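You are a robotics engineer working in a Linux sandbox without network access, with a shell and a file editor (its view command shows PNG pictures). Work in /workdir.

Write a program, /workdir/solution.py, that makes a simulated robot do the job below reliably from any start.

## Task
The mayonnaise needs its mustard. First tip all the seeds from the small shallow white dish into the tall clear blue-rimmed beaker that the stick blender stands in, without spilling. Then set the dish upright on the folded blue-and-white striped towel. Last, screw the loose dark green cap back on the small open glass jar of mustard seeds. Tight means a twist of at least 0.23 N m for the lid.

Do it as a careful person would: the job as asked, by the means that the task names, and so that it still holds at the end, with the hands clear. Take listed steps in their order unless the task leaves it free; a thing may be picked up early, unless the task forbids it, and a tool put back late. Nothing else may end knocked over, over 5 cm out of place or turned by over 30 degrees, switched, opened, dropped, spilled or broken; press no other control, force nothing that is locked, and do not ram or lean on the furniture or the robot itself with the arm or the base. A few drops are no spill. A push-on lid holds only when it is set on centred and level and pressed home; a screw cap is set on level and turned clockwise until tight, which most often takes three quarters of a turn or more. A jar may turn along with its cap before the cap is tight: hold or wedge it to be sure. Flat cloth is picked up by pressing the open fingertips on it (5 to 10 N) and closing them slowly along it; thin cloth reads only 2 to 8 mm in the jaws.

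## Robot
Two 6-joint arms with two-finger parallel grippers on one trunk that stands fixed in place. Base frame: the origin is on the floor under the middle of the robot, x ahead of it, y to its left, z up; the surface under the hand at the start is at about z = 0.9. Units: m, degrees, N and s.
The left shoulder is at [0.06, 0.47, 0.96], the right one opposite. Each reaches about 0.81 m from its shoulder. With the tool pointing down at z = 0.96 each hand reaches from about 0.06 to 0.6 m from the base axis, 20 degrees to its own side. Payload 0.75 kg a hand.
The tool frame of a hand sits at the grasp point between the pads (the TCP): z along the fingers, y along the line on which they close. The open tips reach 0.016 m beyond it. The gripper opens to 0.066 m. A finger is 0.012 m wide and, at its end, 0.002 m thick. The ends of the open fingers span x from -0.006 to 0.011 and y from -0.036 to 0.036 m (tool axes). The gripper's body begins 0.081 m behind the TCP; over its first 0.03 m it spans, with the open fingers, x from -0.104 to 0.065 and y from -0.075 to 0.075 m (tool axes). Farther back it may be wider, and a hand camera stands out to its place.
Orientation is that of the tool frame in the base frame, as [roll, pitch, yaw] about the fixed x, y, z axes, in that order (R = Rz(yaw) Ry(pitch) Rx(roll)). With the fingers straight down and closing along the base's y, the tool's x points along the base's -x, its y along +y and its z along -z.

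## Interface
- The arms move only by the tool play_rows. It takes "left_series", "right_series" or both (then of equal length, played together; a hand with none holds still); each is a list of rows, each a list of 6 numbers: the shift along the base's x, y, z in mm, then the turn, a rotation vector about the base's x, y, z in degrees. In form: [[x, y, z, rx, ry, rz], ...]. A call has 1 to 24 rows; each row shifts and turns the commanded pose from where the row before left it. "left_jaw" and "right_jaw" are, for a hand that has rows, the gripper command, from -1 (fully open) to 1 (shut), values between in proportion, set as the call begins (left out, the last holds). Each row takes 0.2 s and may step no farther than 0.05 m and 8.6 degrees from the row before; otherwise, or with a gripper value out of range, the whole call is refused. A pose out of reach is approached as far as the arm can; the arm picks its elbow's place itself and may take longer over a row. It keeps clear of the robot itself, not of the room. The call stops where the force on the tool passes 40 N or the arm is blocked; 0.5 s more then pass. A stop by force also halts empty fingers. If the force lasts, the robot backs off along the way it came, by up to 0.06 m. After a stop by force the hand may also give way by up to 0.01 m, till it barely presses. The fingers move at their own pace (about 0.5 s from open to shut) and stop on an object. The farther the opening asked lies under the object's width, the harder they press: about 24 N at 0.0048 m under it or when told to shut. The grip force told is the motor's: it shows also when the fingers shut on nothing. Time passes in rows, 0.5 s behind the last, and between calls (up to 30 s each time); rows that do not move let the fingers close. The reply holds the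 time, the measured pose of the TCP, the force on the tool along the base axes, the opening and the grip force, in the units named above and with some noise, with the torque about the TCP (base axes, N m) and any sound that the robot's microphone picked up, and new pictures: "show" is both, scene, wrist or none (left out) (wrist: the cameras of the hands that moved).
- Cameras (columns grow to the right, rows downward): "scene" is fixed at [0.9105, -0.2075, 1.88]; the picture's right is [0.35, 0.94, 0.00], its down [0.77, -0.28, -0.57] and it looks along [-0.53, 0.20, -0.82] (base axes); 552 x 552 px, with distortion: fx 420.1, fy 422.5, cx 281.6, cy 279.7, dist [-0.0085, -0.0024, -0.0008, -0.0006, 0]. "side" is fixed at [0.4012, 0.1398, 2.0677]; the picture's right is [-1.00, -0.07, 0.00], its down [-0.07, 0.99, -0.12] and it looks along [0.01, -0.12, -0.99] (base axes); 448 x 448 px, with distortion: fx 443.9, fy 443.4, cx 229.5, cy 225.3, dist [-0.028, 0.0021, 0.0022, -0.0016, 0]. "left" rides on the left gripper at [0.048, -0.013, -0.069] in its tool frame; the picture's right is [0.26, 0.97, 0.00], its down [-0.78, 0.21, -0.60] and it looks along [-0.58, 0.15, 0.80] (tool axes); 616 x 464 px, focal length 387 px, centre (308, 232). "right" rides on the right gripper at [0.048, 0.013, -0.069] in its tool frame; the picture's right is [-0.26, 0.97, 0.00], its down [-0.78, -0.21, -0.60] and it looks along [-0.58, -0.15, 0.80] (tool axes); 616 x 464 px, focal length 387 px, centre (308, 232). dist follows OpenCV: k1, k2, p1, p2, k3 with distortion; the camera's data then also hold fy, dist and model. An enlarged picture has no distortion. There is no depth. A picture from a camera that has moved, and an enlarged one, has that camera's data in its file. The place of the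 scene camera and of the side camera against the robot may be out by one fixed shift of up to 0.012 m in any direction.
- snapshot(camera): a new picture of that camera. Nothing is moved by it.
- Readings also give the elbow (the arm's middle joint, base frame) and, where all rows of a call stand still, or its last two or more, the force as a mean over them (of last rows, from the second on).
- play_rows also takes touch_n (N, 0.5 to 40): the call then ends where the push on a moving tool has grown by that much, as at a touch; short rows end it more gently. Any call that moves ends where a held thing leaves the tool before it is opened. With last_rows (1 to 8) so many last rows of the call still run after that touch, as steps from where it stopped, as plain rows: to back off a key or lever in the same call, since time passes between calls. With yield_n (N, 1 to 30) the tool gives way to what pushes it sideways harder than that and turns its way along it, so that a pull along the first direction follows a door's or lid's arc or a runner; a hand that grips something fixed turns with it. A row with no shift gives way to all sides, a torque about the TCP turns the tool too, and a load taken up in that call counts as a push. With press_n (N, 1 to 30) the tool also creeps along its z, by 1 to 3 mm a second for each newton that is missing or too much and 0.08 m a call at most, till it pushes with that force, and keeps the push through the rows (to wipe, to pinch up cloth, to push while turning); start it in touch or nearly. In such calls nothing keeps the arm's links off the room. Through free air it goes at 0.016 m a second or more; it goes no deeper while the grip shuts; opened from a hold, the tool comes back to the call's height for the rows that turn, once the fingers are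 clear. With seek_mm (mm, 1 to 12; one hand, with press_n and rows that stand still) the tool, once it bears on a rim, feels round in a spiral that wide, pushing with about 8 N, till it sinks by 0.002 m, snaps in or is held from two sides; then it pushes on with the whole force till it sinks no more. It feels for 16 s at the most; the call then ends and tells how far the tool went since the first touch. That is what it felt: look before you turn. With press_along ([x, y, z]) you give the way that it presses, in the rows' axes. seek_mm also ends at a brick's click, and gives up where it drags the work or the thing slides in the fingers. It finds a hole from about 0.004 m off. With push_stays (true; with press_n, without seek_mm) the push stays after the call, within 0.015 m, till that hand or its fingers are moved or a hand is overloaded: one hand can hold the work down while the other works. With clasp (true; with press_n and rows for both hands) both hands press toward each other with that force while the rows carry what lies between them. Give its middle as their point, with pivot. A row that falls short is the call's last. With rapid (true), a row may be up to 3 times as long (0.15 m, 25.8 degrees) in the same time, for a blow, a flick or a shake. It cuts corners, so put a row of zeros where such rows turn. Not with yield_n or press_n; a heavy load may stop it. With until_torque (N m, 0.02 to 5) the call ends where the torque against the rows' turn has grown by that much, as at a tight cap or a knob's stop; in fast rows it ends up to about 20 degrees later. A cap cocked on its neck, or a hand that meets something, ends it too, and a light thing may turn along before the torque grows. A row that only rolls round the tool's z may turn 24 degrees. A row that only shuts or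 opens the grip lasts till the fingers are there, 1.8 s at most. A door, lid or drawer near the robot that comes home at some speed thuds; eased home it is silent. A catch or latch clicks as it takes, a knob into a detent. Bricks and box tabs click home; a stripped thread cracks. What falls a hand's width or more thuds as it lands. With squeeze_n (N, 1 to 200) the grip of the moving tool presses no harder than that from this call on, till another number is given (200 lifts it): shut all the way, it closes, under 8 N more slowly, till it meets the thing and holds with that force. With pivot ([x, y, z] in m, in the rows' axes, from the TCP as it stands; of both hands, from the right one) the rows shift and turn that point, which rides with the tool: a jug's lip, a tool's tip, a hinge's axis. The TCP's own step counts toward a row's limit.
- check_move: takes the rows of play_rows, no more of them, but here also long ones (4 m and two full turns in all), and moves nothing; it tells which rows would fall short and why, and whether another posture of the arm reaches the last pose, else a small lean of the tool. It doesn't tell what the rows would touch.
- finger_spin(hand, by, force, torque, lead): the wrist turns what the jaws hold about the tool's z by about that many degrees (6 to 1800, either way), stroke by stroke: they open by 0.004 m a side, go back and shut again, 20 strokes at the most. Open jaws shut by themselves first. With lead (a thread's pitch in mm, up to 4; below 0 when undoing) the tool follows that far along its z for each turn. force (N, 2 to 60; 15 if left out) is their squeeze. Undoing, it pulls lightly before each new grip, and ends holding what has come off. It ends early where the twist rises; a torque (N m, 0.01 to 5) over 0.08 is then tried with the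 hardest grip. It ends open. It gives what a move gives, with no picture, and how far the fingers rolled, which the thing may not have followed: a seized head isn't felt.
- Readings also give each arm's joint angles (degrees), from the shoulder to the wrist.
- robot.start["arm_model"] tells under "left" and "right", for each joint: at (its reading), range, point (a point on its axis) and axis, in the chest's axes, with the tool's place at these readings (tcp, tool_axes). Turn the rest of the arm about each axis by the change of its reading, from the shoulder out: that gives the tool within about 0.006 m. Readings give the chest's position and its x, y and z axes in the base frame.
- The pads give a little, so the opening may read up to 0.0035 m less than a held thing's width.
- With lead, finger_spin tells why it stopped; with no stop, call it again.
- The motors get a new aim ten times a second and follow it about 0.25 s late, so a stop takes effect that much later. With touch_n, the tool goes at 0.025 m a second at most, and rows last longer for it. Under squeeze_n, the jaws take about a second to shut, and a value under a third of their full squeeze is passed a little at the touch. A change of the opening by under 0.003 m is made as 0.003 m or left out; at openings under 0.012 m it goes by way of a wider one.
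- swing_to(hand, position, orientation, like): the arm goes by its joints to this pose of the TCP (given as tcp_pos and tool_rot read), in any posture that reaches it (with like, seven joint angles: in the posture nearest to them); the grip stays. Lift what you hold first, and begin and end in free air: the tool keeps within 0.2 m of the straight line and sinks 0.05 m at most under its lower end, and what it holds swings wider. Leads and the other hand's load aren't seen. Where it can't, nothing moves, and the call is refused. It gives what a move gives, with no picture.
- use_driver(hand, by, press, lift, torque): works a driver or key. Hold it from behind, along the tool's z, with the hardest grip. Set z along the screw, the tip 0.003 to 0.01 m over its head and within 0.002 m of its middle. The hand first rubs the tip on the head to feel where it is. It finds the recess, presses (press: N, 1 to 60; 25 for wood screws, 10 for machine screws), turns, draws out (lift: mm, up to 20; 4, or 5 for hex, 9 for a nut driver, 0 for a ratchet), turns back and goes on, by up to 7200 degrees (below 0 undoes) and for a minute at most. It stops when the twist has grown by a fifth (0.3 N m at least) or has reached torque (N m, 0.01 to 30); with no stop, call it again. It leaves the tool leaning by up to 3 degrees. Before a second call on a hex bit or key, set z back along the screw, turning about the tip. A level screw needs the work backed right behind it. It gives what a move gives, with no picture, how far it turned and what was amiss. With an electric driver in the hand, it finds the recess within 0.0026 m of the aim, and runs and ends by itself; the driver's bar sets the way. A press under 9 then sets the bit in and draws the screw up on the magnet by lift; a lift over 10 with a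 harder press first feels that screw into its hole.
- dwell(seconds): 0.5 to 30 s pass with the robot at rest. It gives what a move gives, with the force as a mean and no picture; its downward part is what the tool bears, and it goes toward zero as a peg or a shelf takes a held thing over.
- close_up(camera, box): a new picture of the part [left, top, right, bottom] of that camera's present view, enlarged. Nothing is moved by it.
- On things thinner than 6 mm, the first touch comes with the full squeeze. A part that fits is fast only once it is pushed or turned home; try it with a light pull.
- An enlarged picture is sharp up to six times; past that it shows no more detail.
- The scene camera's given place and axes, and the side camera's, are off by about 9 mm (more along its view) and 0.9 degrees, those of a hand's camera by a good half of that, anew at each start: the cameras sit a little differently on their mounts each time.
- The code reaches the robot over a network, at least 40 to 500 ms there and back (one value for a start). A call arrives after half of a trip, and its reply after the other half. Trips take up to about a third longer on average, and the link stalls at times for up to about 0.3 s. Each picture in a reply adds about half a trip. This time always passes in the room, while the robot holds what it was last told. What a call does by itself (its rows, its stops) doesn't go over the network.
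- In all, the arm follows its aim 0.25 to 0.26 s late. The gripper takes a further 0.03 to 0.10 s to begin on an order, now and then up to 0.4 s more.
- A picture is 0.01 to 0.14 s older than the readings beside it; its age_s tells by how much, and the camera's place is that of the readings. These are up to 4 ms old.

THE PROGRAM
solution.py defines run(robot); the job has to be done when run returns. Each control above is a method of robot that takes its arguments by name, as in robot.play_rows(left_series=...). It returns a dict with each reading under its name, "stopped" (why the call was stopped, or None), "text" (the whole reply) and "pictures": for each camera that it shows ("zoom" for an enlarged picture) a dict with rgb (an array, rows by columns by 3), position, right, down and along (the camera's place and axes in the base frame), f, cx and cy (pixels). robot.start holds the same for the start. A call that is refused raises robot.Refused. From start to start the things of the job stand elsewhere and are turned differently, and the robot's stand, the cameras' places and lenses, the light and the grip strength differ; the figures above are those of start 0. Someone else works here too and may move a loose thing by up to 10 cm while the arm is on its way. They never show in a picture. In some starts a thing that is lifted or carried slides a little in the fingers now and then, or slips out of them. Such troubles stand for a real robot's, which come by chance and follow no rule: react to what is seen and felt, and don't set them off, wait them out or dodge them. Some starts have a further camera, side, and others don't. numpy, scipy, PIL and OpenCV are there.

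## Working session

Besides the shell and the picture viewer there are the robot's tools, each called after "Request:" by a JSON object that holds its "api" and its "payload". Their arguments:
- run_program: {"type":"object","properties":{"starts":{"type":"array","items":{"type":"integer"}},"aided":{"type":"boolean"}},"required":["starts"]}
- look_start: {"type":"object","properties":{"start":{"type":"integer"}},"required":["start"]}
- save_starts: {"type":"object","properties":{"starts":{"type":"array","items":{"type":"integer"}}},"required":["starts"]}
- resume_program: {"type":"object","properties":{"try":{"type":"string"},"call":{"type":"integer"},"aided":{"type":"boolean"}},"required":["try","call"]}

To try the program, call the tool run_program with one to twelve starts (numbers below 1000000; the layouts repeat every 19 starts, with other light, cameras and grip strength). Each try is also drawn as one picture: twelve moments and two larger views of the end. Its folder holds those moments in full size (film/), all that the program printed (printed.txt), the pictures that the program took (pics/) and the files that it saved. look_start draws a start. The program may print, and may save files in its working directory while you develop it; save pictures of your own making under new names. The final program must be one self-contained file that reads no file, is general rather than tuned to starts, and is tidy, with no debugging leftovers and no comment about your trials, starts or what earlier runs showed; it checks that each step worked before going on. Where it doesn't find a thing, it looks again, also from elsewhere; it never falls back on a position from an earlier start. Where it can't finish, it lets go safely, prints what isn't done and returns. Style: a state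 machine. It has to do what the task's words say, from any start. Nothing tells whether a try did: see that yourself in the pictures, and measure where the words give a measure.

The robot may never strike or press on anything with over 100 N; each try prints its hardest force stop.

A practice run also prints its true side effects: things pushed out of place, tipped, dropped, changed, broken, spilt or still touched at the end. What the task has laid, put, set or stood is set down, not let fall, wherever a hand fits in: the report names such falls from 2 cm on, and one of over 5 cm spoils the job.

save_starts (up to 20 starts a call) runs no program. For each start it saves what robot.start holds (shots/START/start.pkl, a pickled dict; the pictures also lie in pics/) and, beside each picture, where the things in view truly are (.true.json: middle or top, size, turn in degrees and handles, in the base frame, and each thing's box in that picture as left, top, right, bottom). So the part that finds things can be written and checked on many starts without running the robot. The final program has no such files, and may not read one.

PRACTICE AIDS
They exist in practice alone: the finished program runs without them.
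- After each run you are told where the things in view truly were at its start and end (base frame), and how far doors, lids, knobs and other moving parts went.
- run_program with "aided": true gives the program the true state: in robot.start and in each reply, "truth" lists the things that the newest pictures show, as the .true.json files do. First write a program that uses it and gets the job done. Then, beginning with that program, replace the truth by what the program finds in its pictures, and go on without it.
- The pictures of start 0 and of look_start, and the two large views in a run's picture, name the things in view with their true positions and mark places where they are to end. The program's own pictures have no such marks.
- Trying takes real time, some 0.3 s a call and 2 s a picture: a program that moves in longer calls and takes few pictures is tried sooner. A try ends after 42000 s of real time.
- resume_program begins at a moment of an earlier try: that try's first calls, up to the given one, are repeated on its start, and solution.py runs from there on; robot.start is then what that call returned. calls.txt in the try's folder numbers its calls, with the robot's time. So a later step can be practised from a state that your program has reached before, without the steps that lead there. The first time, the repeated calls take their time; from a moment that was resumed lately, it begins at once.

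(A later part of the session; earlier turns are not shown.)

View /workdir/dev/m0.png

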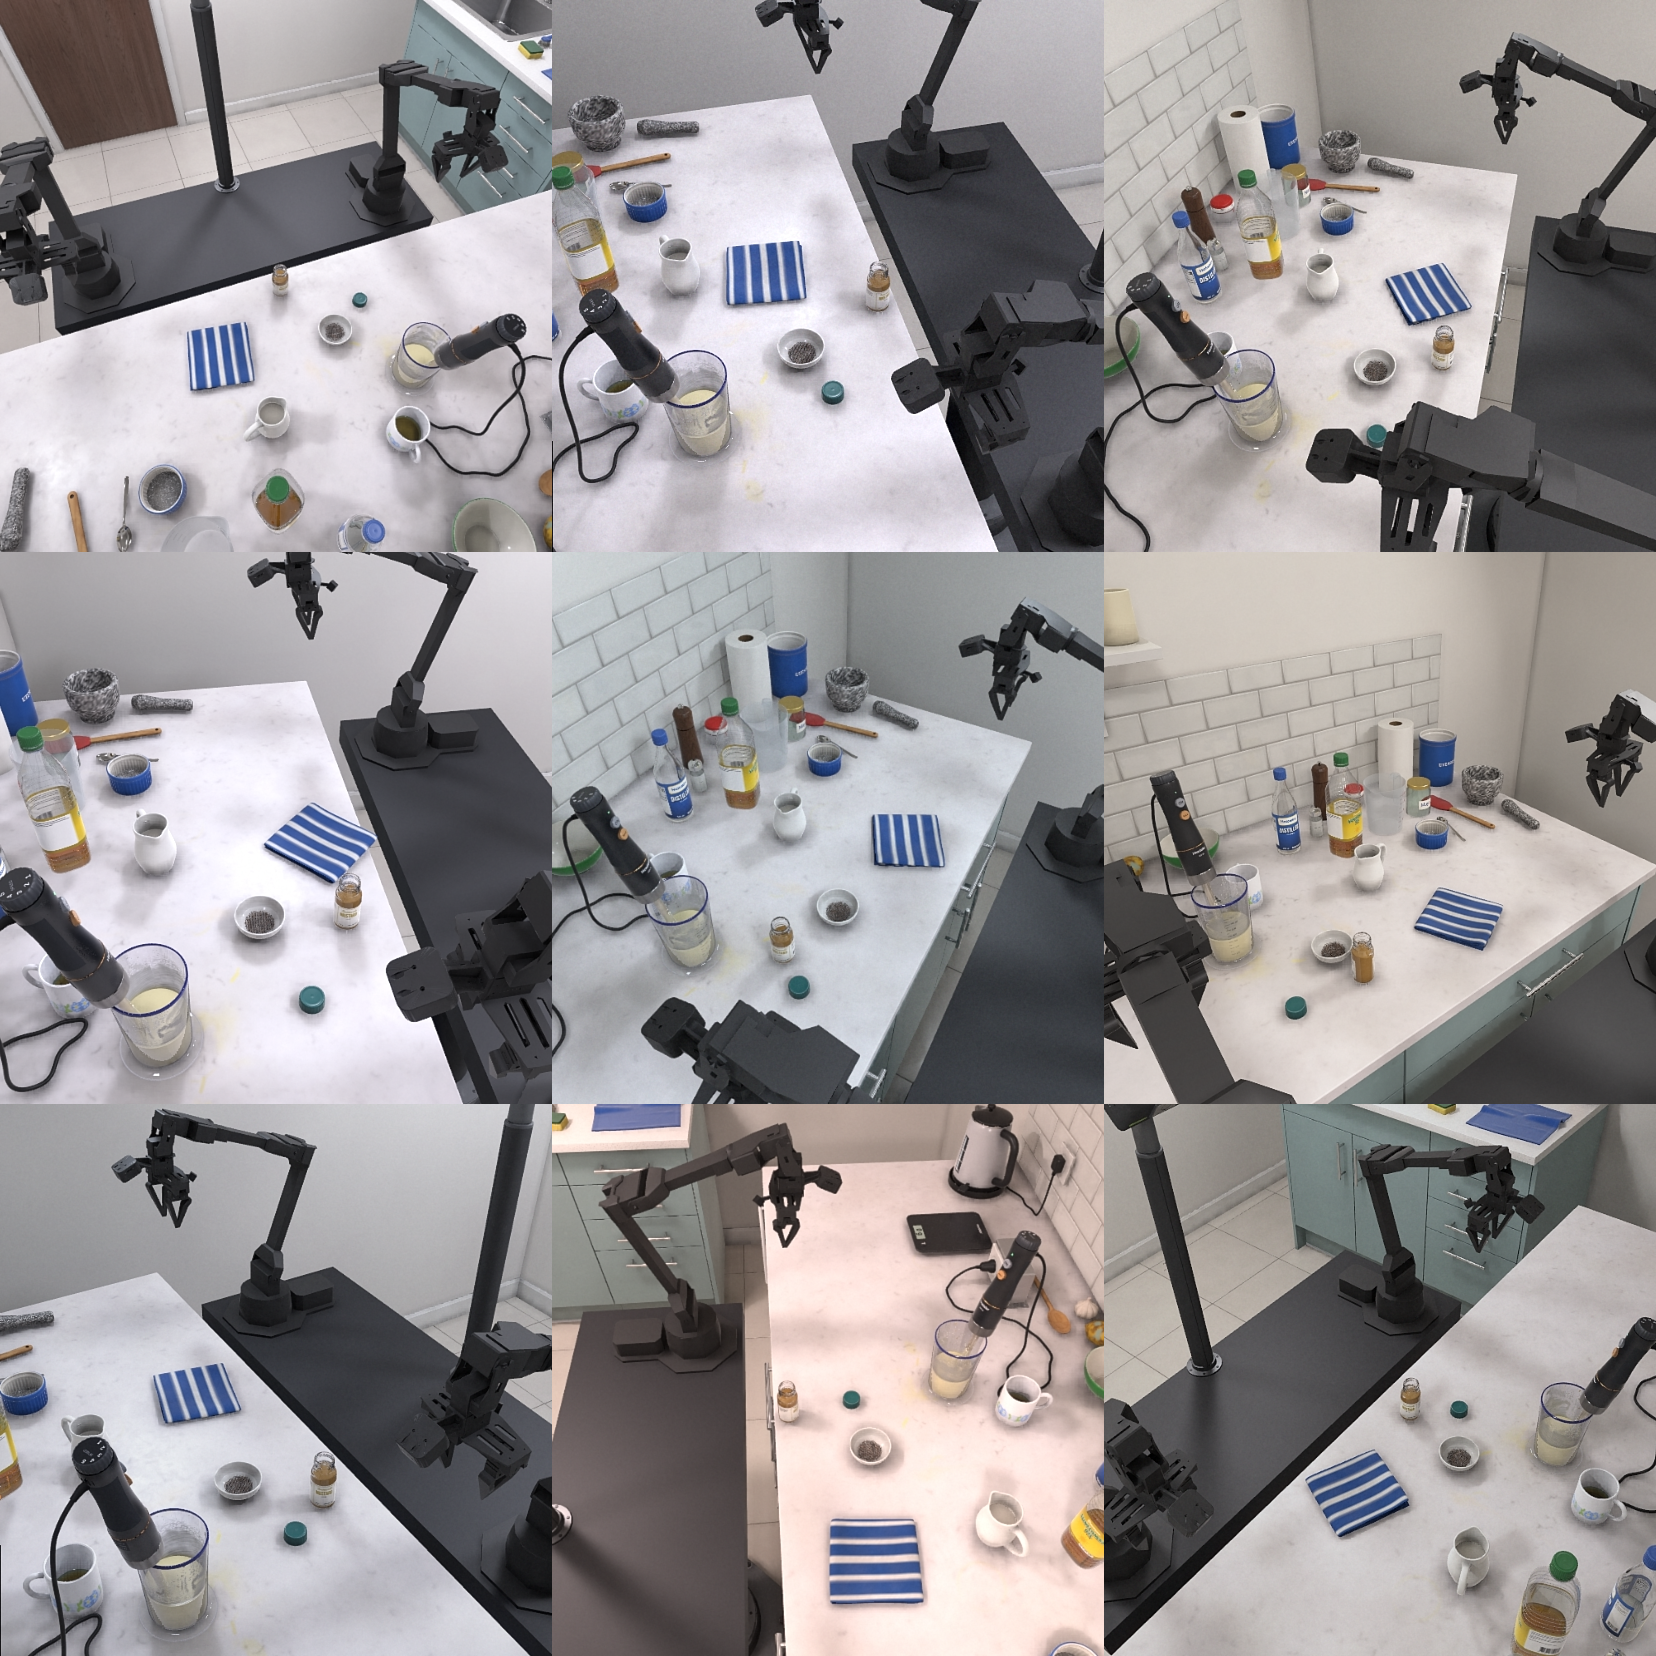

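```bash
cd /workdir; cat > dev/base.py <<'E'
import numpy as np, cv2, pickle
from scipy.spatial.transform import Rotation as Rot
np.set_printoptions(precision=4,suppress=True,linewidth=160)
def proj(p,X):
    X=np.atleast_2d(X)-p['position']
    z=X@p['along']; x=X@p['right']/z; y=X@p['down']/z
    if p.get('dist') is not None:
        k1,k2,p1,p2,k3=p['dist']; r2=x*x+y*y; s=1+k1*r2+k2*r2**2+k3*r2**3
        x,y=x*s+2*p1*x*y+p2*(r2+2*x*x), y*s+p1*(r2+2*y*y)+2*p2*x*y
    return np.c_[p['f']*x+p['cx'],p.get('fy',p['f'])*y+p['cy']]
def toolR(az,dip,roll=0):
    "fingers point toward azimuth az, dip degrees below the horizon"
    R0=np.array([[-1,0,0],[0,1,0],[0,0,-1.]]).T
    return Rot.from_euler('z',az,degrees=True).as_matrix()@Rot.from_euler('y',dip-90,degrees=True).as_matrix()@R0@Rot.from_euler('z',roll,degrees=True).as_matrix()
class B:
    def __init__(s,robot):
        s.r=robot; s.last=robot.start; s.log=[('start',{},robot.start)]
        s.cmd={h:s.pose(h) for h in('left','right')}
        s.T={}; s.upd(robot.start)
    def upd(s,r):
        t=r.get('truth')
        if t:
            if isinstance(t,dict):
                t=t.get('things') or [x for v in t.values() for x in (v['things'] if isinstance(v,dict) else v)]
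            for x in t: s.T[x['name']]=x
    def call(s,n,tag='',**k):
        r=getattr(s.r,n)(**k); s.log.append((tag or n,k,r)); s.upd(r)
        if 'left_tcp_pos' in r: s.last=r
        return r
    def pose(s,h):
        return np.array(s.last[h+'_tcp_pos']),Rot.from_euler('xyz',s.last[h+'_tool_rot'],degrees=True).as_matrix()
    def go(s,h,p,R=None,step=30,ang=7,hold=0,tag='',**k):
        p0,R0=s.cmd[h]; R=R0 if R is None else R; p=np.array(p,float)
        d=(p-p0)*1000; w=Rot.from_matrix(R@R0.T).as_rotvec(degrees=True)
        n=int(max(1,np.ceil(np.linalg.norm(d)/step),np.ceil(np.linalg.norm(w)/ang)))
        rows=[list(map(float,np.r_[d,w]/n))]*n+[[0.]*6]*hold
        if 'jaw' in k: k[h+'_jaw']=k.pop('jaw')
        while rows:
            r=s.call('play_rows',tag,**{h+'_series':rows[:24]},**k); rows=rows[24:]
            if r['stopped']: print('STOP',r['stopped']); break
        s.cmd[h]=(p,R); pm,Rm=s.pose(h)
        print(tag,h,'t',r['clock'],'cmd',p,'err',(pm-p)*1000,Rot.from_matrix(Rm@R.T).as_rotvec(degrees=True).round(1),'F',r[h+'_contact_force'],r[h+'_moment'],'w',r[h+'_width'],r[h+'_grip_force'])
        return r
    def zoom(s,cam,X,rad,tag=''):
        p=s.r.start['pictures'][cam]; u,v=proj(p,X)[0]; q=rad*p['f']/((np.array(X)-p['position'])@p['along'])
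        H,W=p['rgb'].shape[:2]
        box=[max(0,int(u-q)),max(0,int(v-q)),min(W,int(u+q)),min(H,int(v+q))]
        try: return s.call('close_up',tag,camera=cam,box=box)
        except s.r.Refused as e: print('refused',e)
    def save(s): pickle.dump(s.log,open('log.pkl','wb'))
E
cat > dev/e1.py <<'E'
def run(robot):
    b=B(robot)
    print(robot.start.get('truth')); print([a for a in dir(robot) if not a.startswith('_')])
    try:
        D=np.array(b.T['dish of mustard seeds']['centre']); J=np.array(b.T['mustard seed jar']['centre']); L=np.array(b.T['lid']['centre']); K=np.array(b.T['blending beaker']['centre'])
        for cam in ('scene','side'):
            for n,X,r in(('dish',D,.07),('jar',J,.08),('lid',L,.06),('beaker',K+[0,0,.04],.15),('hand',b.pose('left')[0]+[0,0,.08],.16),('rhand',b.pose('right')[0]+[0,0,.08],.16)):
                z=b.zoom(cam,X,r,cam+n)
        print(z['text']); print({k:v for k,v in z['pictures']['zoom'].items() if k!='rgb'},z['pictures']['zoom']['rgb'].shape, list(z))
        r=b.go('left',[L[0],L[1],1.08],toolR(-35,90),show='wrist',tag='a'); print(r['text'])
        for i in range(3): b.go('left',[L[0],L[1],1.08],tag='still')
        b.go('left',[L[0],L[1],1.0],show='wrist',tag='b')
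        b.go('left',[L[0],L[1],.96],show='wrist',tag='c')
        z=b.call('close_up',camera='left',box=[150,100,450,400]); print({k:v for k,v in z['pictures']['zoom'].items() if k!='rgb'},z['pictures']['zoom']['rgb'].shape)
        for cam in ('scene','side'): b.zoom(cam,L+[0,0,.05],.12)
        b.go('left',[L[0],L[1],1.08],show='wrist',tag='d',jaw=1)
        b.go('left',[L[0],L[1]+.1,1.08],toolR(-35,50),show='wrist',tag='e',jaw=0)
        b.go('left',D+[-.06,.06,.08],toolR(-45,50),show='wrist',tag='f',jaw=-1)
        b.go('left',D+[-.06,.06,.2],toolR(-45,50),show='wrist',tag='g',jaw=-1)
        b.go('left',K+[-.12,.04,.15],toolR(-20,50),show='wrist',tag='h',jaw=-1)
        r=b.call('check_move',left_series=[[0,-600,0,0,0,0]]); print(r)
    finally: b.save()
E
cat dev/base.py dev/e1.py > solution.py
```

```text
(no output)
```

Request:
{"api": "run_program", "payload": {"starts": [13], "aided": true}}

```text
start 13: the program ran to its end; ended at 23 s after 27 calls; force stops 0; side effects: none; picture: runs/002_start13/film.png
truly, at the start (base frame, m): dish of mustard seeds middle [0.477, 0.125, 0.915], turned -180.0 degrees; blending beaker middle [0.643, 0.228, 0.977], turned -90.0 degrees; folded tea towel middle [0.339, -0.244, 0.908], turned 174.0 degrees; mustard seed jar middle [0.362, -0.004, 0.95], turned -80.0 degrees; lid middle [0.42, 0.2, 0.909], turned -90.0 degrees; double base unit drawer middle [0.478, -0.337, 0.778], slid to 0.0 (shut 0.0, open 0.475); top drawer middle [0.479, 0.315, 0.78], slid to 0.0 (shut 0.0, open 0.475)
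truly, at the end (base frame, m): dish of mustard seeds middle [0.477, 0.125, 0.915], turned -180.0 degrees; blending beaker middle [0.643, 0.228, 0.977], turned -90.0 degrees; folded tea towel middle [0.339, -0.244, 0.908], turned 174.0 degrees; mustard seed jar middle [0.362, -0.004, 0.95], turned -80.0 degrees; blender shaft middle [0.67, 0.237, 1.0], turned -70.0 degrees; blender turbo key middle [0.695, 0.246, 1.203], slid to -0.0 (shut 0.0, open 0.002); stick blender middle [0.719, 0.254, 1.171], turned -70.0 degrees; blender on key middle [0.701, 0.248, 1.227], slid to -0.0 (shut 0.0, open 0.002); lid middle [0.42, 0.2, 0.909], turned -90.0 degrees; speed dial middle [0.732, 0.259, 1.269], turned to 0.0 degrees (shut 0.0, open 160.0); flowered cup middle [0.778, 0.141, 0.943], turned -70.0 degrees; blender cord middle [0.809, 0.331, 0.957]; top drawer middle [0.479, 0.315, 0.78], slid to 0.0 (shut 0.0, open 0.475); socket switch middle [0.841, 0.493, 0.952], turned to 9.0 degrees (shut -9.0, open 9.0); double base unit drawer middle [0.478, -0.337, 0.778], slid to 0.0 (shut 0.0, open 0.475)
truly, parts that move: double base unit drawer slides from 0 (shut) to 475 (open) mm: 0 at the start, 0 to 0 on the way, 0 at the end; top drawer slides from 0 (shut) to 475 (open) mm: 0 at the start, 0 to 0 on the way, 0 at the end; blender turbo key slides from 0 (shut) to 2 (open) mm: -0 at the start, -0 to -0 on the way, -0 at the end; blender on key slides from 0 (shut) to 2 (open) mm: -0 at the start, -0 to -0 on the way, -0 at the end; speed dial turns from 0 (shut) to 160 (open) degrees: 0 at the start, 0 to 0 on the way, 0 at the end; second drawer slides from 0 (shut) to 475 (open) mm: 0 at the start, 0 to 0 on the way, 0 at the end; socket switch turns from -9 (shut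) to 9 (open) degrees: 9 at the start, 9 to 9 on the way, 9 at the end
 short by 0.365 m and 0.0 degrees; no clear posture reaches the last pose from here)', 'truth': [{'name': 'dish of mustard seeds', 'centre': [0.477, 0.125, 0.915], 'size': [0.085, 0.083, 0.03], 'yaw': -180.0, 'tilt': 0, 'foot_top_z': [0.9, 0.93]}, {'name': 'blending beaker', 'centre': [0.643, 0.228, 0.977], 'size': [0.118, 0.118, 0.154], 'yaw': -90.0, 'tilt': 0, 'foot_top_z': [0.9, 1.054]}, {'name': 'folded tea towel', 'centre': [0.339, -0.244, 0.908], 'size': [0.158, 0.164, 0.017], 'yaw': 174.0, 'tilt': 0, 'foot_top_z': [0.899, 0.917]}, {'name': 'mustard seed jar', 'centre': [0.362, -0.004, 0.95], 'size': [0.043, 0.043, 0.1], 'yaw': -80.0, 'tilt': 0, 'foot_top_z': [0.9, 1.0]}, {'name': 'blender shaft', 'centre': [0.67, 0.237, 1.0], 'size': [0.058, 0.057, 0.175], 'yaw': -70.0, 'tilt': 166, 'foot_top_z': [0.908, 1.092]}, {'name': 'blender turbo key', 'centre': [0.695, 0.246, 1.203], 'moves': 'slides', 'axis': [0.92, 0.32, -0.24], 'now': -0.0, 'shut_open': [0.0, 0.002]}, {'name': 'stick blender', 'centre': [0.719, 0.254, 1.171], 'size': [0.054, 0.073, 0.182], 'yaw': -70.0, 'tilt': 166, 'foot_top_z': [1.074, 1.268]}, {'name': 'blender on key', 'centre': [0.701, 0.248, 1.227], 'moves': 'slides', 'axis': [0.92, 0.32, -0.24], 'now': -0.0, 'shut_open': [0.0, 0.002]}, {'name': 'lid', 'centre': [0.42, 0.2, 0.909], 'size': [0.039, 0.039, 0.018], 'yaw': -90.0, 'tilt': 0, 'foot_top_z': [0.9, 0.918]}, {'name': 'speed dial', 'centre': [0.732, 0.259, 1.269], 'handles': [[0.732, 0.259, 1.269]], 'moves': 'turns', 'axis': [0.22, 0.08, 0.97], 'pivot': [0.732, 0.259, 1.269], 'now': 0.0, 'shut_open': [0.0, 160.0]}, {'name': 'flowered cup', 'centre': [0.778, 0.141, 0.943], 'size': [0.08, 0.099, 0.085], 'yaw': -70.0, 'tilt':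 0, 'foot_top_z': [0.9, 0.985]}, {'name': 'blender cord', 'centre': [0.809, 0.331, 0.957], 'corners': [[0.878, 0.214, 0.903], [0.788, 0.56, 0.952], [0.716, 0.54, 0.904], [0.757, 0.178, 0.903]], 'top_z': 1.226}, {'name': 'top drawer', 'centre': [0.479, 0.315, 0.78], 'handles': [[0.234, 0.315, 0.797]], 'moves': 'slides', 'axis': [-1.0, 0.0, 0.0], 'now': 0.0, 'shut_open': [0.0, 0.475]}, {'name': 'socket switch', 'centre': [0.841, 0.493, 0.952], 'moves': 'turns', 'axis': [0.0, 1.0, 0.0], 'pivot': [0.844, 0.493, 0.952], 'now': 9.0, 'shut_open': [-9.0, 9.0]}, {'name': 'double base unit drawer', 'centre': [0.478, -0.337, 0.778], 'handles': [[0.234, -0.337, 0.797]], 'moves': 'slides', 'axis': [-1.0, 0.0, 0.0], 'now': 0.0, 'shut_open': [0.0, 0.475]}], 'pictures': {}}
```

```bash
cd /workdir; ls runs runs/002_start13 runs/002_start13/pics; cut -c1-420 runs/002_start13/printed.txt | tail -n +2 | grep -v '^right_'
```

```text
runs:
002_start13

runs/002_start13:
calls.txt
film
film.png
log.pkl
pics
printed.txt
solution.py

runs/002_start13/pics:
000_left.json
000_left.png
000_right.json
000_right.png
000_scene.json
000_scene.png
000_side.json
000_side.png
001_zoom.json
001_zoom.png
002_zoom.json
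002_zoom.png
003_zoom.json
003_zoom.png
004_zoom.json
004_zoom.png
005_zoom.json
005_zoom.png
006_zoom.json
006_zoom.png
007_zoom.json
007_zoom.png
008_zoom.json
008_zoom.png
009_zoom.json
009_zoom.png
010_zoom.json
010_zoom.png
011_zoom.json
011_zoom.png
012_zoom.json
012_zoom.png
013_left.json
013_left.png
018_left.json
018_left.png
019_left.json
019_left.png
021_zoom.json
021_zoom.png
022_zoom.json
022_zoom.png
023_zoom.json
023_zoom.png
024_left.json
024_left.png
025_left.json
025_left.png
026_left.json
026_left.png
028_left.json
028_left.png
029_left.json
029_left.png
['Refused', 'start']
1.27 times; it has an f, cx and cy of its own
{'position': array([-0.0207, -0.793 ,  1.3093]), 'right': array([ 0.8793, -0.4763,  0.    ]), 'down': array([-0.1136, -0.2096, -0.9712]), 'along': array([ 0.4626,  0.8539, -0.2384]), 'f': 610.3, 'cx': 152.3, 'cy': 274.9, 'age_s': 0.045} (448, 448, 3) ['stopped', 'text', '1.27 times; it has an f, cx and cy of its own', 'truth', 'pictures']
a left t 6.6 cmd [0.42 0.2  1.08] err [-2.3  1.3 -0.4] [0.1 0.1 0.3] F [-13.7, 12.4, -10.2] [-0.11, -0.29, 0.05] w 0.0659 0.1
clock: 6.6
left_tcp_pos: [0.4177, 0.2013, 1.0796]
left_tool_rot: [180.0, -0.1, 145.3]
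left_contact_force: [-13.7, 12.4, -10.2]
left_moment: [-0.11, -0.29, 0.05]
left_width: 0.0659
left_grip_force: 0.1
left_joint angles: [36.9, 18.7, 0.0, 60.9, 0.0, 100.5, 2.2]
left_elbow: [0.182, 0.378, 1.2251]
left joints allow a turn about the tool's z of: [170.0, -170.0]
chest position: [0.0001, 0.0, 0.96]
chest axes: [[1.0, 0.0, 0.0], [0.0, 1.0, 0.0], [0.0, 0.0, 1.0]]
still left t 7.6 cmd [0.42 0.2  1.08] err [-1.8  0.7 -0.2] [ 0.  -0.   0.3] F [-13.3, 12.0, -9.9] [-0.16, -0.29, 0.08] w 0.0659 0.1
still left t 8.6 cmd [0.42 0.2  1.08] err [-1.8  0.5 -0.1] [ 0.  -0.   0.3] F [-12.7, 11.1, -8.6] [-0.13, -0.3, 0.01] w 0.0659 0.1
still left t 9.5 cmd [0.42 0.2  1.08] err [-1.8  0.4  0. ] [ 0.  -0.   0.3] F [-12.7, 10.4, -8.1] [-0.09, -0.26, 0.06] w 0.0659 0.1
b left t 10.8 cmd [0.42 0.2  1.  ] err [-2.   0.4 -9. ] [0.5 0.7 0.2] F [11.1, -8.0, 4.0] [0.22, 0.17, -0.03] w 0.0659 0.0
c left t 12.0 cmd [0.42 0.2  0.96] err [-2.2  0.   1.4] [-0.3 -0.3  0.1] F [1.7, -1.7, 5.8] [0.23, 0.21, -0.04] w 0.0659 0.0
{'position': array([0.3713, 0.2172, 1.0302]), 'right': array([ 0.3412,  0.94  , -0.0027]), 'down': array([ 0.7506, -0.2707,  0.6027]), 'along': array([ 0.5658, -0.2076, -0.7979]), 'f': 598.9, 'cx': 320.4, 'cy': 204.2, 'age_s': 0.025} (464, 616, 3)
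d left t 14.8 cmd [0.42 0.2  1.08] err [-2.2  0.  -6.4] [0.3 0.4 0.1] F [-13.1, 7.9, -9.5] [-0.11, -0.22, 0.01] w 0.0 26.1
e left t 16.9 cmd [0.42 0.3  1.08] err [ 0.1 -1.2 -7.4] [ 0.6  1.2 -0.1] F [11.5, -5.4, 4.8] [0.17, 0.27, -0.07] w 0.0331 0.1
f left t 18.7 cmd [0.417 0.185 0.995] err [-5.3  2.9 -1.7] [0.  0.3 0.4] F [-5.5, 5.0, 0.8] [0.09, 0.3, 0.03] w 0.0659 0.0
g left t 20.3 cmd [0.417 0.185 1.115] err [ -0.7  -1.9 -18.5] [1.  1.5 0. ] F [0.2, -1.0, -7.3] [-0.24, -0.15, 0.03] w 0.0659 0.1
h left t 22.2 cmd [0.523 0.268 1.127] err [-2.7 -1.6 -6.4] [-0.1  0.2 -0.2] F [-12.4, 6.6, -8.5] [-0.22, -0.23, -0.04] w 0.0659 0.0
{'stopped': None, 'text': 'left hand would fall short: row 1 (row 1: the arm is stretched; short by 0.365 m and 0.0 degrees; no clear posture reaches the last pose from here)', 'left hand would fall short': 'row 1 (row 1: the arm is stretched; short by 0.365 m and 0.0 degrees; no clear posture reaches the last pose from here)', 'truth': [{'name': 'dish of mustard seeds', 'centre': [0.477, 0.125, 0.915], 'size': [0.08
```

```bash
cd /workdir; cat > dev/mont.py <<'E'
import sys,cv2,numpy as np
def mont(ims,cols,w,out,labels=None):
    h=int(max(w*i.shape[0]/i.shape[1] for i in ims)); T=[]
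    for k,i in enumerate(ims):
        s=w/i.shape[1]; j=cv2.resize(i,(w,int(i.shape[0]*s)),interpolation=cv2.INTER_AREA if s<1 else cv2.INTER_CUBIC)
        t=np.zeros((h,w,3),np.uint8); t[:j.shape[0]]=j[:h]
        if labels: cv2.putText(t,str(labels[k]),(3,14),0,.45,(0,0,255),1)
        T.append(t)
    while len(T)%cols: T.append(np.zeros((h,w,3),np.uint8))
    cv2.imwrite(out,np.vstack([np.hstack(T[i:i+cols]) for i in range(0,len(T),cols)]))
if __name__=='__main__':
    fs=sys.argv[3:]
    mont([cv2.imread(f) for f in fs],int(sys.argv[1]),int(sys.argv[2]),'/workdir/dev/m.png',[f.split('/')[-1] for f in fs])
E
cd runs/002_start13/pics; python3 ../../../dev/mont.py 3 448 001_zoom.png 002_zoom.png 004_zoom.png 007_zoom.png 008_zoom.png 011_zoom.png 018_left.png 019_left.png 026_left.png
```

```text
(no output)
```

View /workdir/dev/m.png

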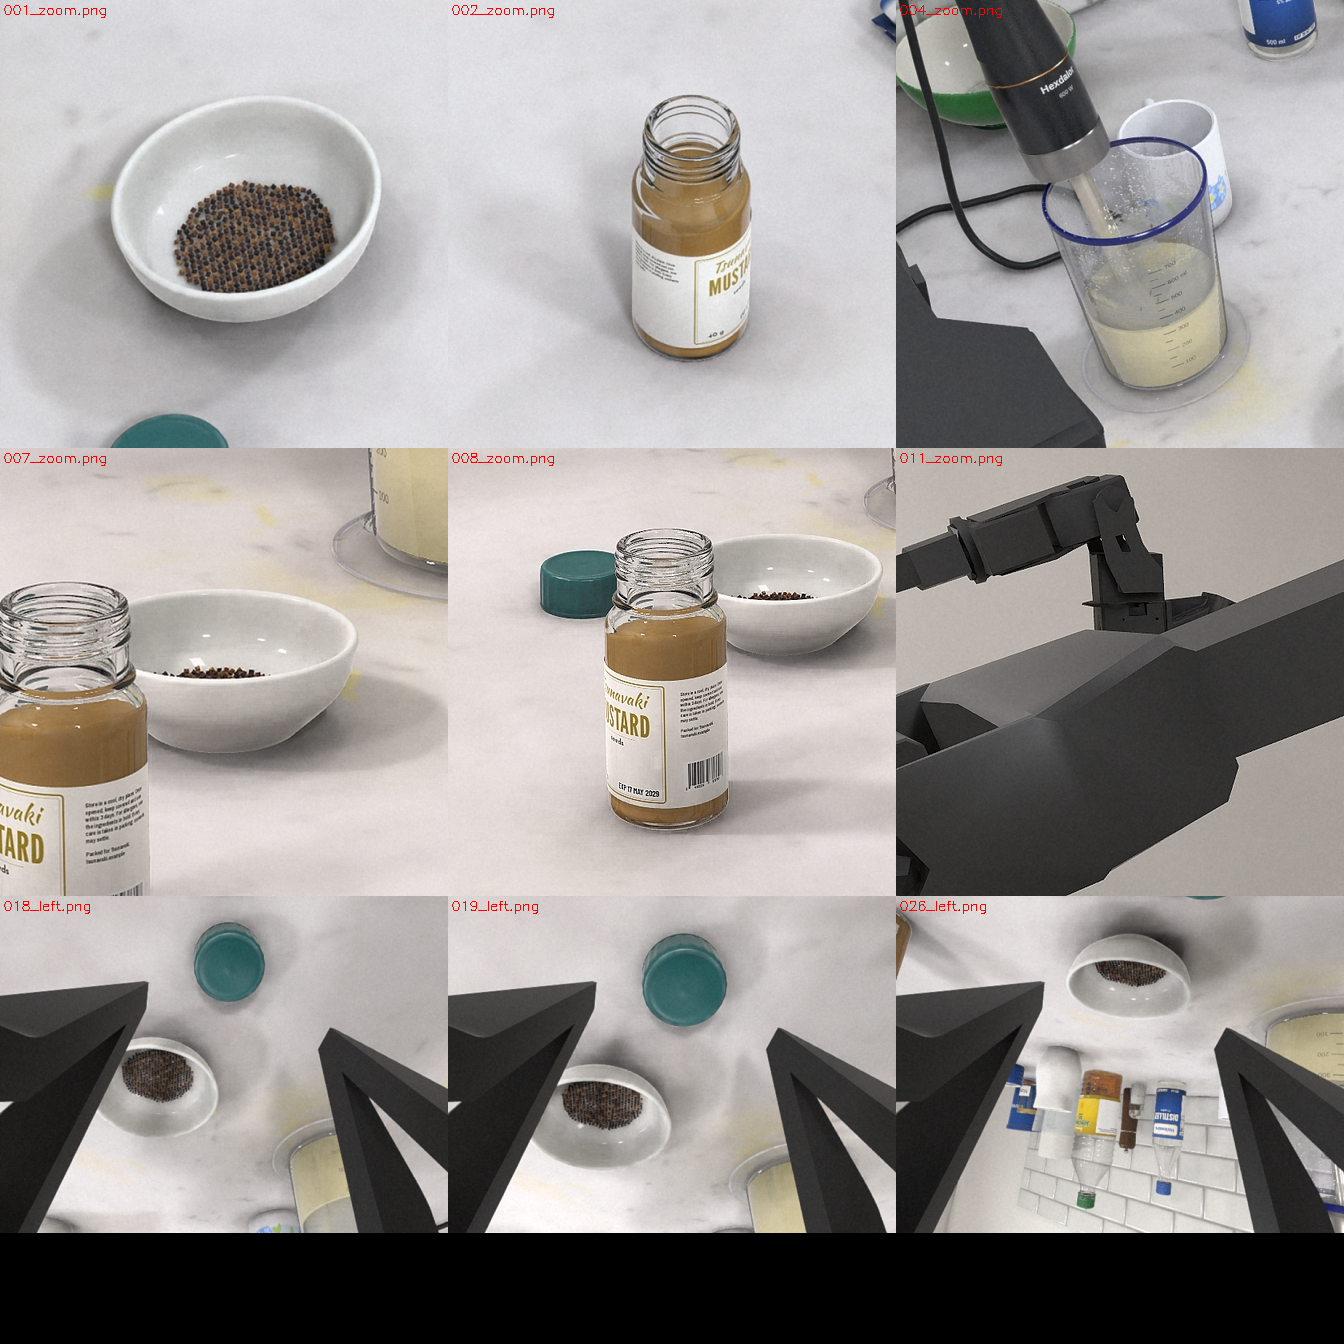

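```bash
cd /workdir; cat > dev/t1.py <<'E'
import sys; sys.path.insert(0,'dev')
from base import *
from mont import mont
log=pickle.load(open('runs/002_start13/log.pkl','rb'))
P={}
for i,(t,k,r) in enumerate(log):
    for c,p in r.get('pictures',{}).items(): P[f'{i}{t}.{c}']=p
print(list(P))
def ortho(p,x0=.25,x1=.75,y0=-.1,y1=.4,res=.001):
    xs=np.arange(x0,x1,res); ys=np.arange(y0,y1,res); X,Y=np.meshgrid(xs,ys)
    uv=proj(p,np.c_[X.ravel(),Y.ravel(),np.full(X.size,.9)]).reshape(*X.shape,2).astype(np.float32)
    return cv2.remap(cv2.GaussianBlur(p['rgb'],(0,0),.7),uv[...,0],uv[...,1],cv2.INTER_LINEAR)
def hp(im):
    g=np.log(im.astype(np.float32).mean(2)+5); h=cv2.GaussianBlur(g,(0,0),1.2)-cv2.GaussianBlur(g,(0,0),6)
    return cv2.cvtColor(np.clip(128+h*4000,0,255).astype(np.uint8),cv2.COLOR_GRAY2BGR)
ks=['0start.scene','13a.left','17b.left','18c.left','24f.left','25g.left']
mont([hp(ortho(P[k])) for k in ks],3,500,'dev/m.png',ks)
E
python3 dev/t1.py
```

```text
['0start.scene', '0start.right', '0start.left', '0start.side', '1scenedish.zoom', '2scenejar.zoom', '3scenelid.zoom', '4scenebeaker.zoom', '5scenehand.zoom', '6scenerhand.zoom', '7sidedish.zoom', '8sidejar.zoom', '9sidelid.zoom', '10sidebeaker.zoom', '11sidehand.zoom', '12siderhand.zoom', '13a.left', '17b.left', '18c.left', '19close_up.zoom', '20close_up.zoom', '21close_up.zoom', '22d.left', '23e.left', '24f.left', '25g.left', '26h.left']
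```

View /workdir/dev/m.png

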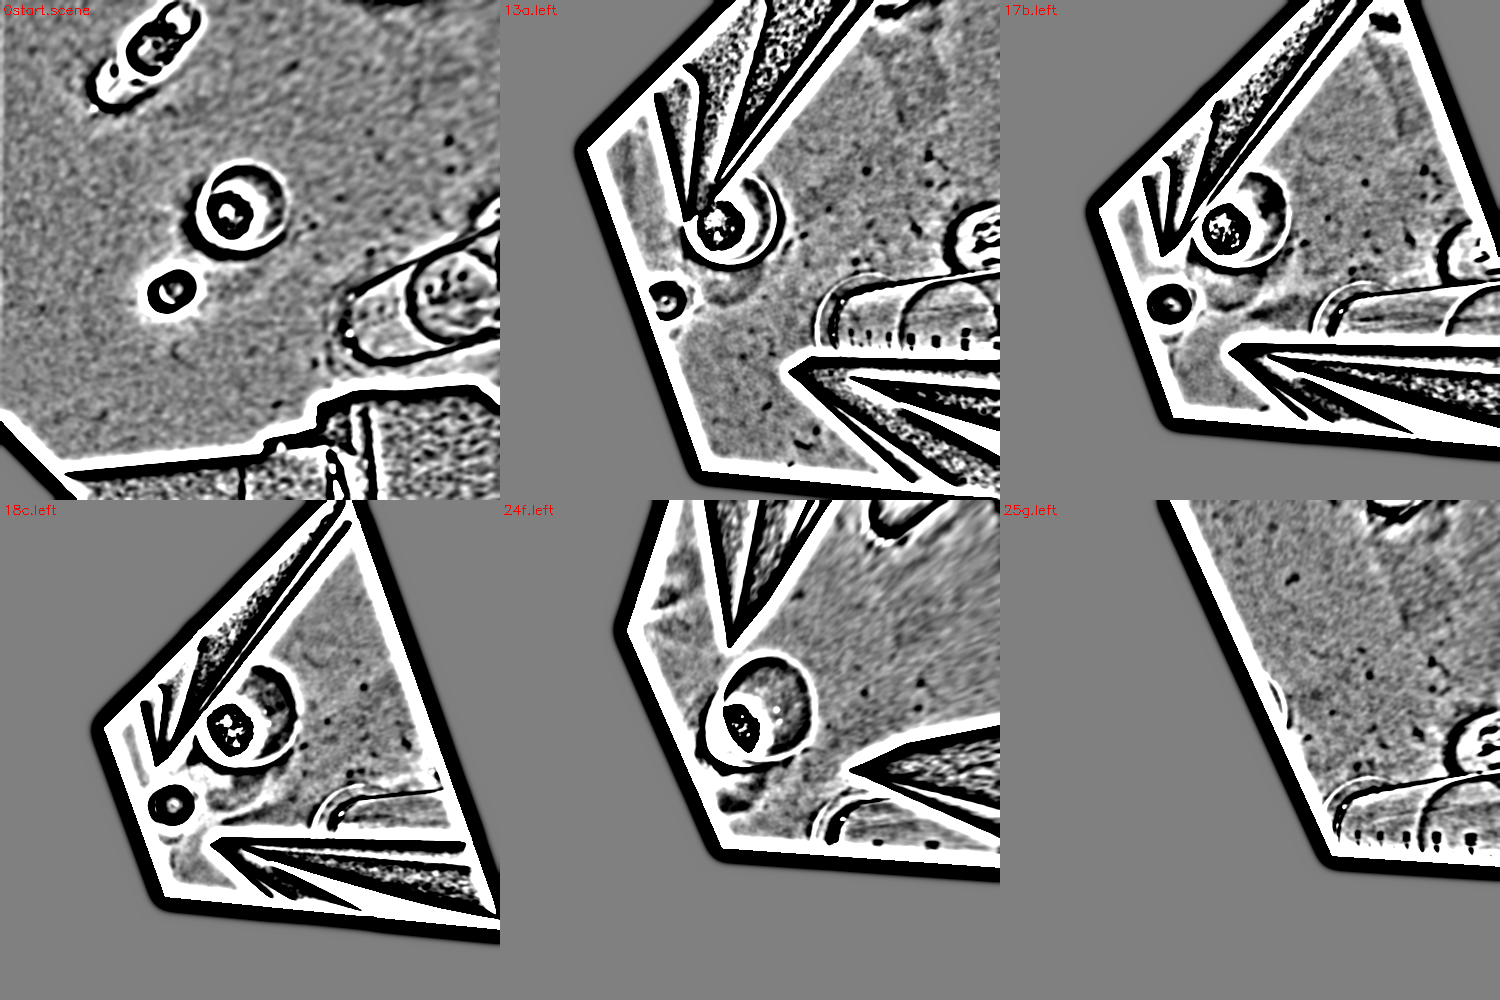

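```bash
cd /workdir/runs/002_start13/pics; python3 ../../../dev/mont.py 2 616 021_zoom.png 022_zoom.png 024_left.png 025_left.png
```

```text
(no output)
```

View /workdir/dev/m.png

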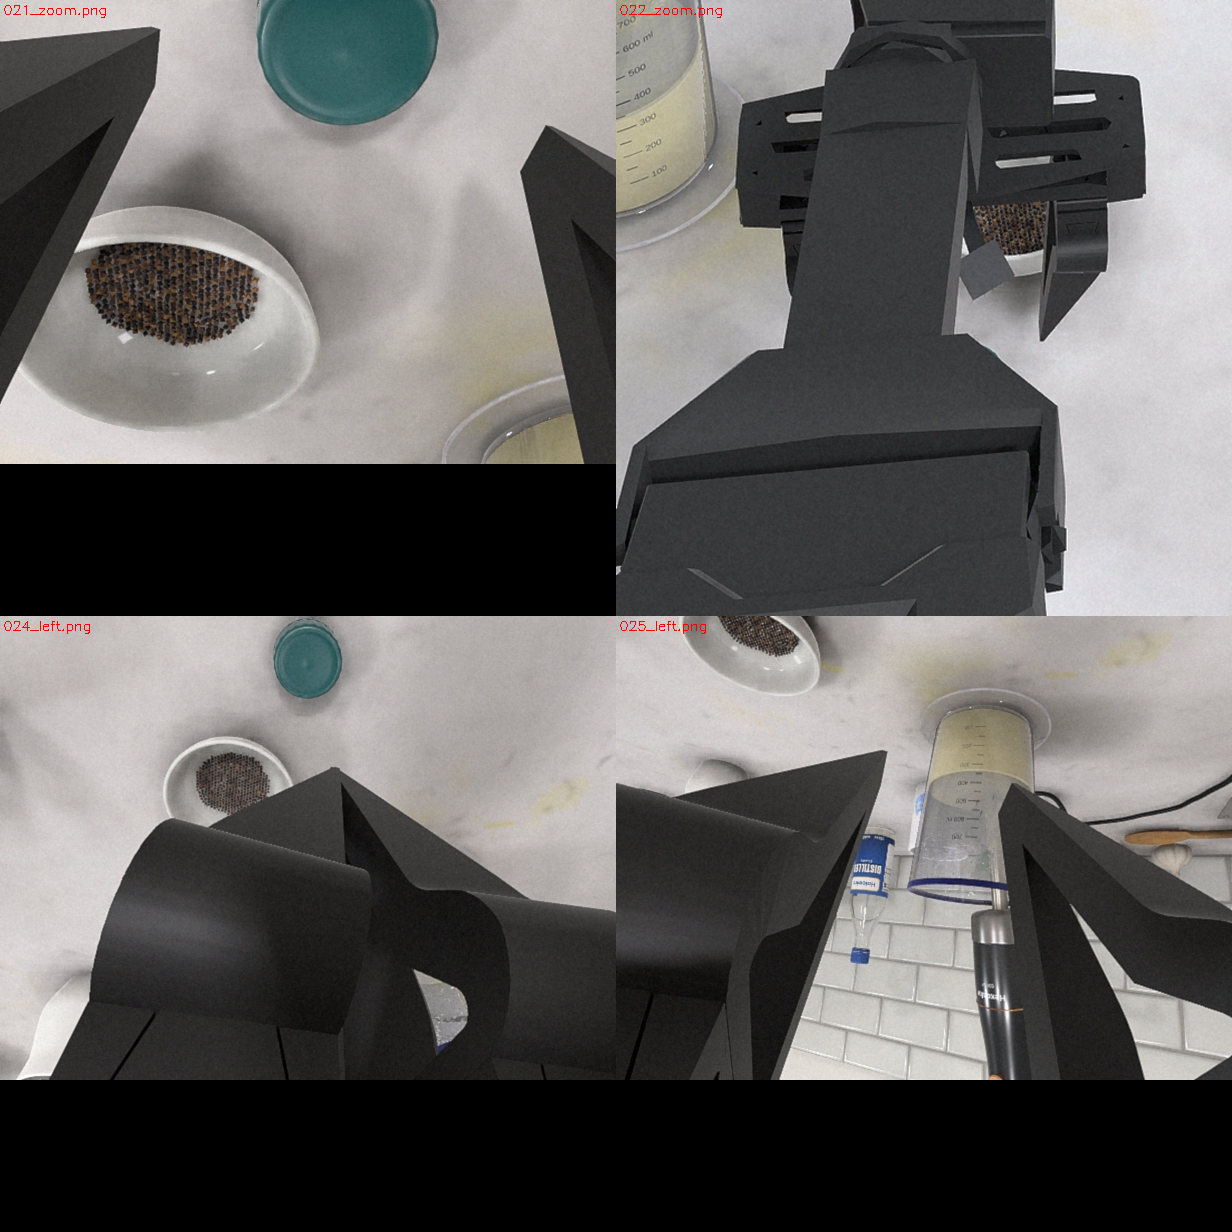

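```bash
cd /workdir; cat > dev/t2.py <<'E'
import sys; sys.path.insert(0,'dev')
from base import *
from mont import mont
log=pickle.load(open('runs/002_start13/log.pkl','rb'))
P={}
for i,(t,k,r) in enumerate(log):
    for c,p in r.get('pictures',{}).items(): P[f'{i}{t}.{c}']=p
def billboard(p,C,uv,W=.055,z0=-.02,z1=.06,res=.00016):
    # resample on the plane through the object's foot that faces the camera; grid in mm
    d=p['along']+p['right']*(uv[0]-p['cx'])/p['f']+p['down']*(uv[1]-p['cy'])/p['f']; d/=np.linalg.norm(d)
    C=p['position']+d*np.linalg.norm(np.array(C)-p['position'])
    e=np.cross(d,[0,0,1]); e/=np.linalg.norm(e); u=np.cross(e,d); print('elev',np.degrees(np.arcsin(-d[2])))
    xs=np.arange(-W,W,res); ys=np.arange(z1,z0,-res); X,Y=np.meshgrid(xs,ys)
    q=proj(p,C+X.reshape(-1,1)*e+Y.reshape(-1,1)*u).reshape(*X.shape,2).astype(np.float32)
    im=cv2.remap(p['rgb'][...,::-1].copy(),q[...,0],q[...,1],cv2.INTER_CUBIC)
    for x in np.arange(-.1,.1,.005):
        for y in np.arange(-.1,.2,.005):
            a,b=int(round((x+W)/res)),int(round((z1-y)/res)); cv2.circle(im,(a,b),1,(0,0,255),-1)
            if abs(x+.05)<1e-6 and round(y*1000)%10==0: cv2.putText(im,str(round(y*1000)),(a-25,b+4),0,.4,(255,0,0))
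            if abs(y-z0-.005)<1e-6 and round(x*1000)%10==0: cv2.putText(im,str(round(x*1000)),(a-8,b+15),0,.4,(255,0,0))
    return im
a=billboard(P['7sidedish.zoom'],[.477,.125,.9],(215,280),z0=-.02,z1=.09)
b=billboard(P['8sidejar.zoom'],[.362,-.004,.9],(221,359),z0=-.005,z1=.105)
cv2.imwrite('dev/m.png',np.hstack([a,b[:a.shape[0]]]))
E
python3 dev/t2.py
```

```text
elev 21.515793985706114
elev 25.09723112261489
```

View /workdir/dev/m.png

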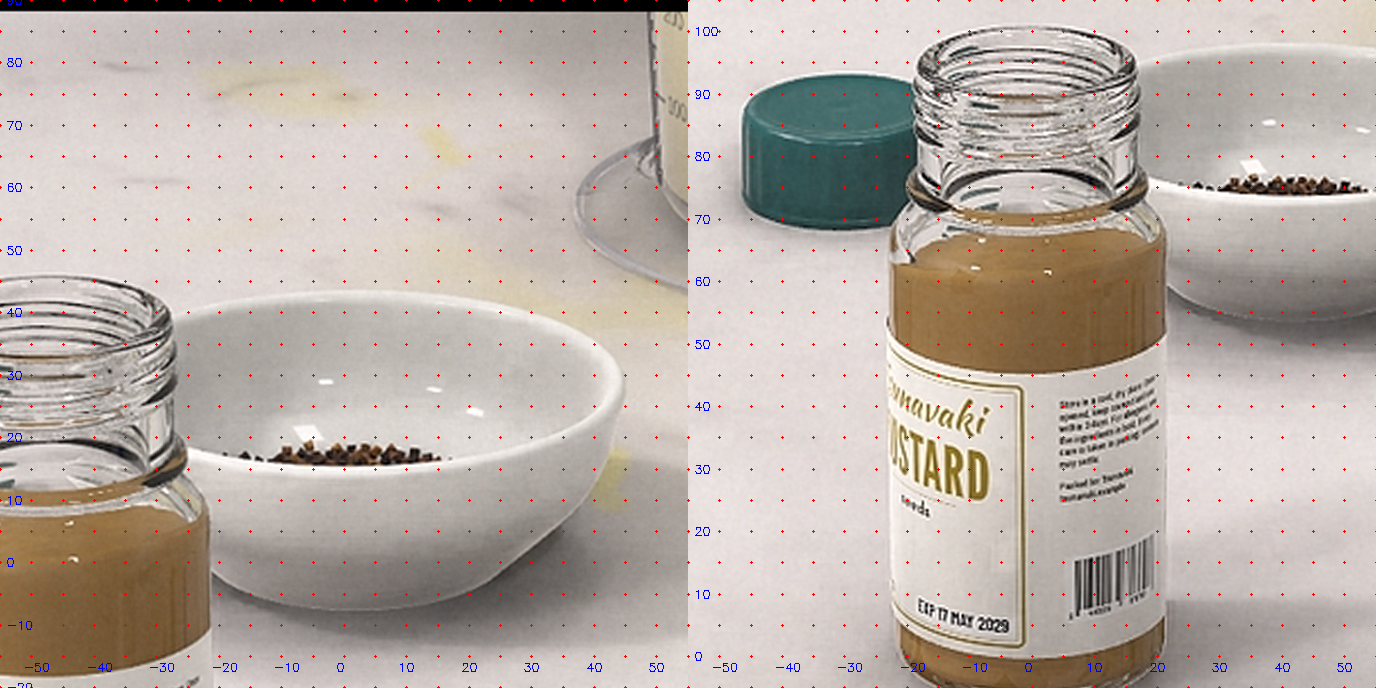

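```bash
cd /workdir; cat > dev/kin.py <<'E'
def rz(a): return Rot.from_euler('z',a,degrees=True).as_matrix()
def ry(a): return Rot.from_euler('y',a,degrees=True).as_matrix()
def rx(a): return Rot.from_euler('x',a,degrees=True).as_matrix()
def rv(w): return Rot.from_rotvec(w,degrees=True).as_matrix()
RT=np.array([[0,0,1],[0,1,0],[-1,0,0.]])
def fk(h,q):
    s=-1 if h=='left' else 1; S=np.array([.06,-s*.47,.96])
    A=rz(s*q[0])@ry(q[1]); E=S+A@[.05955,0,.3]; A=A@ry(q[3]-90); W=E+A@[.3,0,0]
    A=A@rx(s*q[4])@ry(q[5])@rx(s*q[6]); return W+A@[.1998,0,0],A@RT
def rimgrasp(C,psi,beta,flip,slope=72,depth=-.003):
    o=np.array([np.cos(np.radians(psi)),np.sin(np.radians(psi)),0]); up=np.array([0,0,1.]); t=np.cross(up,o)
    sl=np.radians(slope); dn=-np.cos(sl)*o-np.sin(sl)*up; n=np.sin(sl)*o-np.cos(sl)*up
    z=np.cos(np.radians(beta))*dn+np.sin(np.radians(beta))*t; y=n*flip
    return np.array([C[0],C[1],.9])+o*.0405+up*.029+dn*depth, np.c_[np.cross(y,z),y,z]
E
cat > dev/e2.py <<'E'
def run(robot):
    b=B(robot)
    def tr():
        t=b.T['dish of mustard seeds']; print('   dish',t['centre'],t['tilt'],t['yaw'],t['foot_top_z'],{k:v for k,v in t.items() if k not in('name','centre','tilt','yaw','foot_top_z','size')})
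    try:
        D=np.array(b.T['dish of mustard seeds']['centre']); J=np.array(b.T['mustard seed jar']['centre']); L=np.array(b.T['lid']['centre']); K=np.array(b.T['blending beaker']['centre'])
        p=np.array([L[0],L[1],1.0])
        b.go('left',p,toolR(-35,90),tag='a')
        for i in range(2): b.go('left',p,tag='still')
        for d in ([0,0,.1],[0,0,0],[0,0,0],[0,0,-.002],[0,0,-.002],[0,0,-.002],[.002,0,0],[.002,0,0],[-.002,0,0],[-.002,0,0],[0,.002,0],[0,.002,0],[0,0,0]):
            p=p+d; b.go('left',p,tag=str(d))
        b.go('left',p,hold=15,tag='long')
        print(fk('left',b.last['left_joint angles'])[0],b.pose('left')[0])
        g,R=rimgrasp(D,70,-35,1,depth=0.0)
        b.go('left',g-R[:,2]*.06,R,jaw=-1,hold=5,show='wrist',tag='pre')
        b.go('left',g-R[:,2]*.03,R,jaw=0.1,hold=5,show='wrist',tag='pre2'); tr()
        b.go('left',g,R,step=5,hold=5,show='wrist',tag='in'); tr()
        b.zoom('side',D,.09)
        b.go('left',g,R,jaw=1,hold=5,show='wrist',tag='shut'); tr()
        b.zoom('side',D,.09)
        b.go('left',g+[0,0,.04],R,step=5,hold=5,show='wrist',tag='lift'); tr()
        b.zoom('side',D+[0,0,.04],.09)
        b.call('dwell',seconds=10); b.call('snapshot',camera='left'); tr()
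        print(b.last['left_joint angles'])
    finally: b.save(); print(' \n'*1500)
E
cat dev/base.py dev/kin.py dev/e2.py > solution.py
```

```text
(no output)
```

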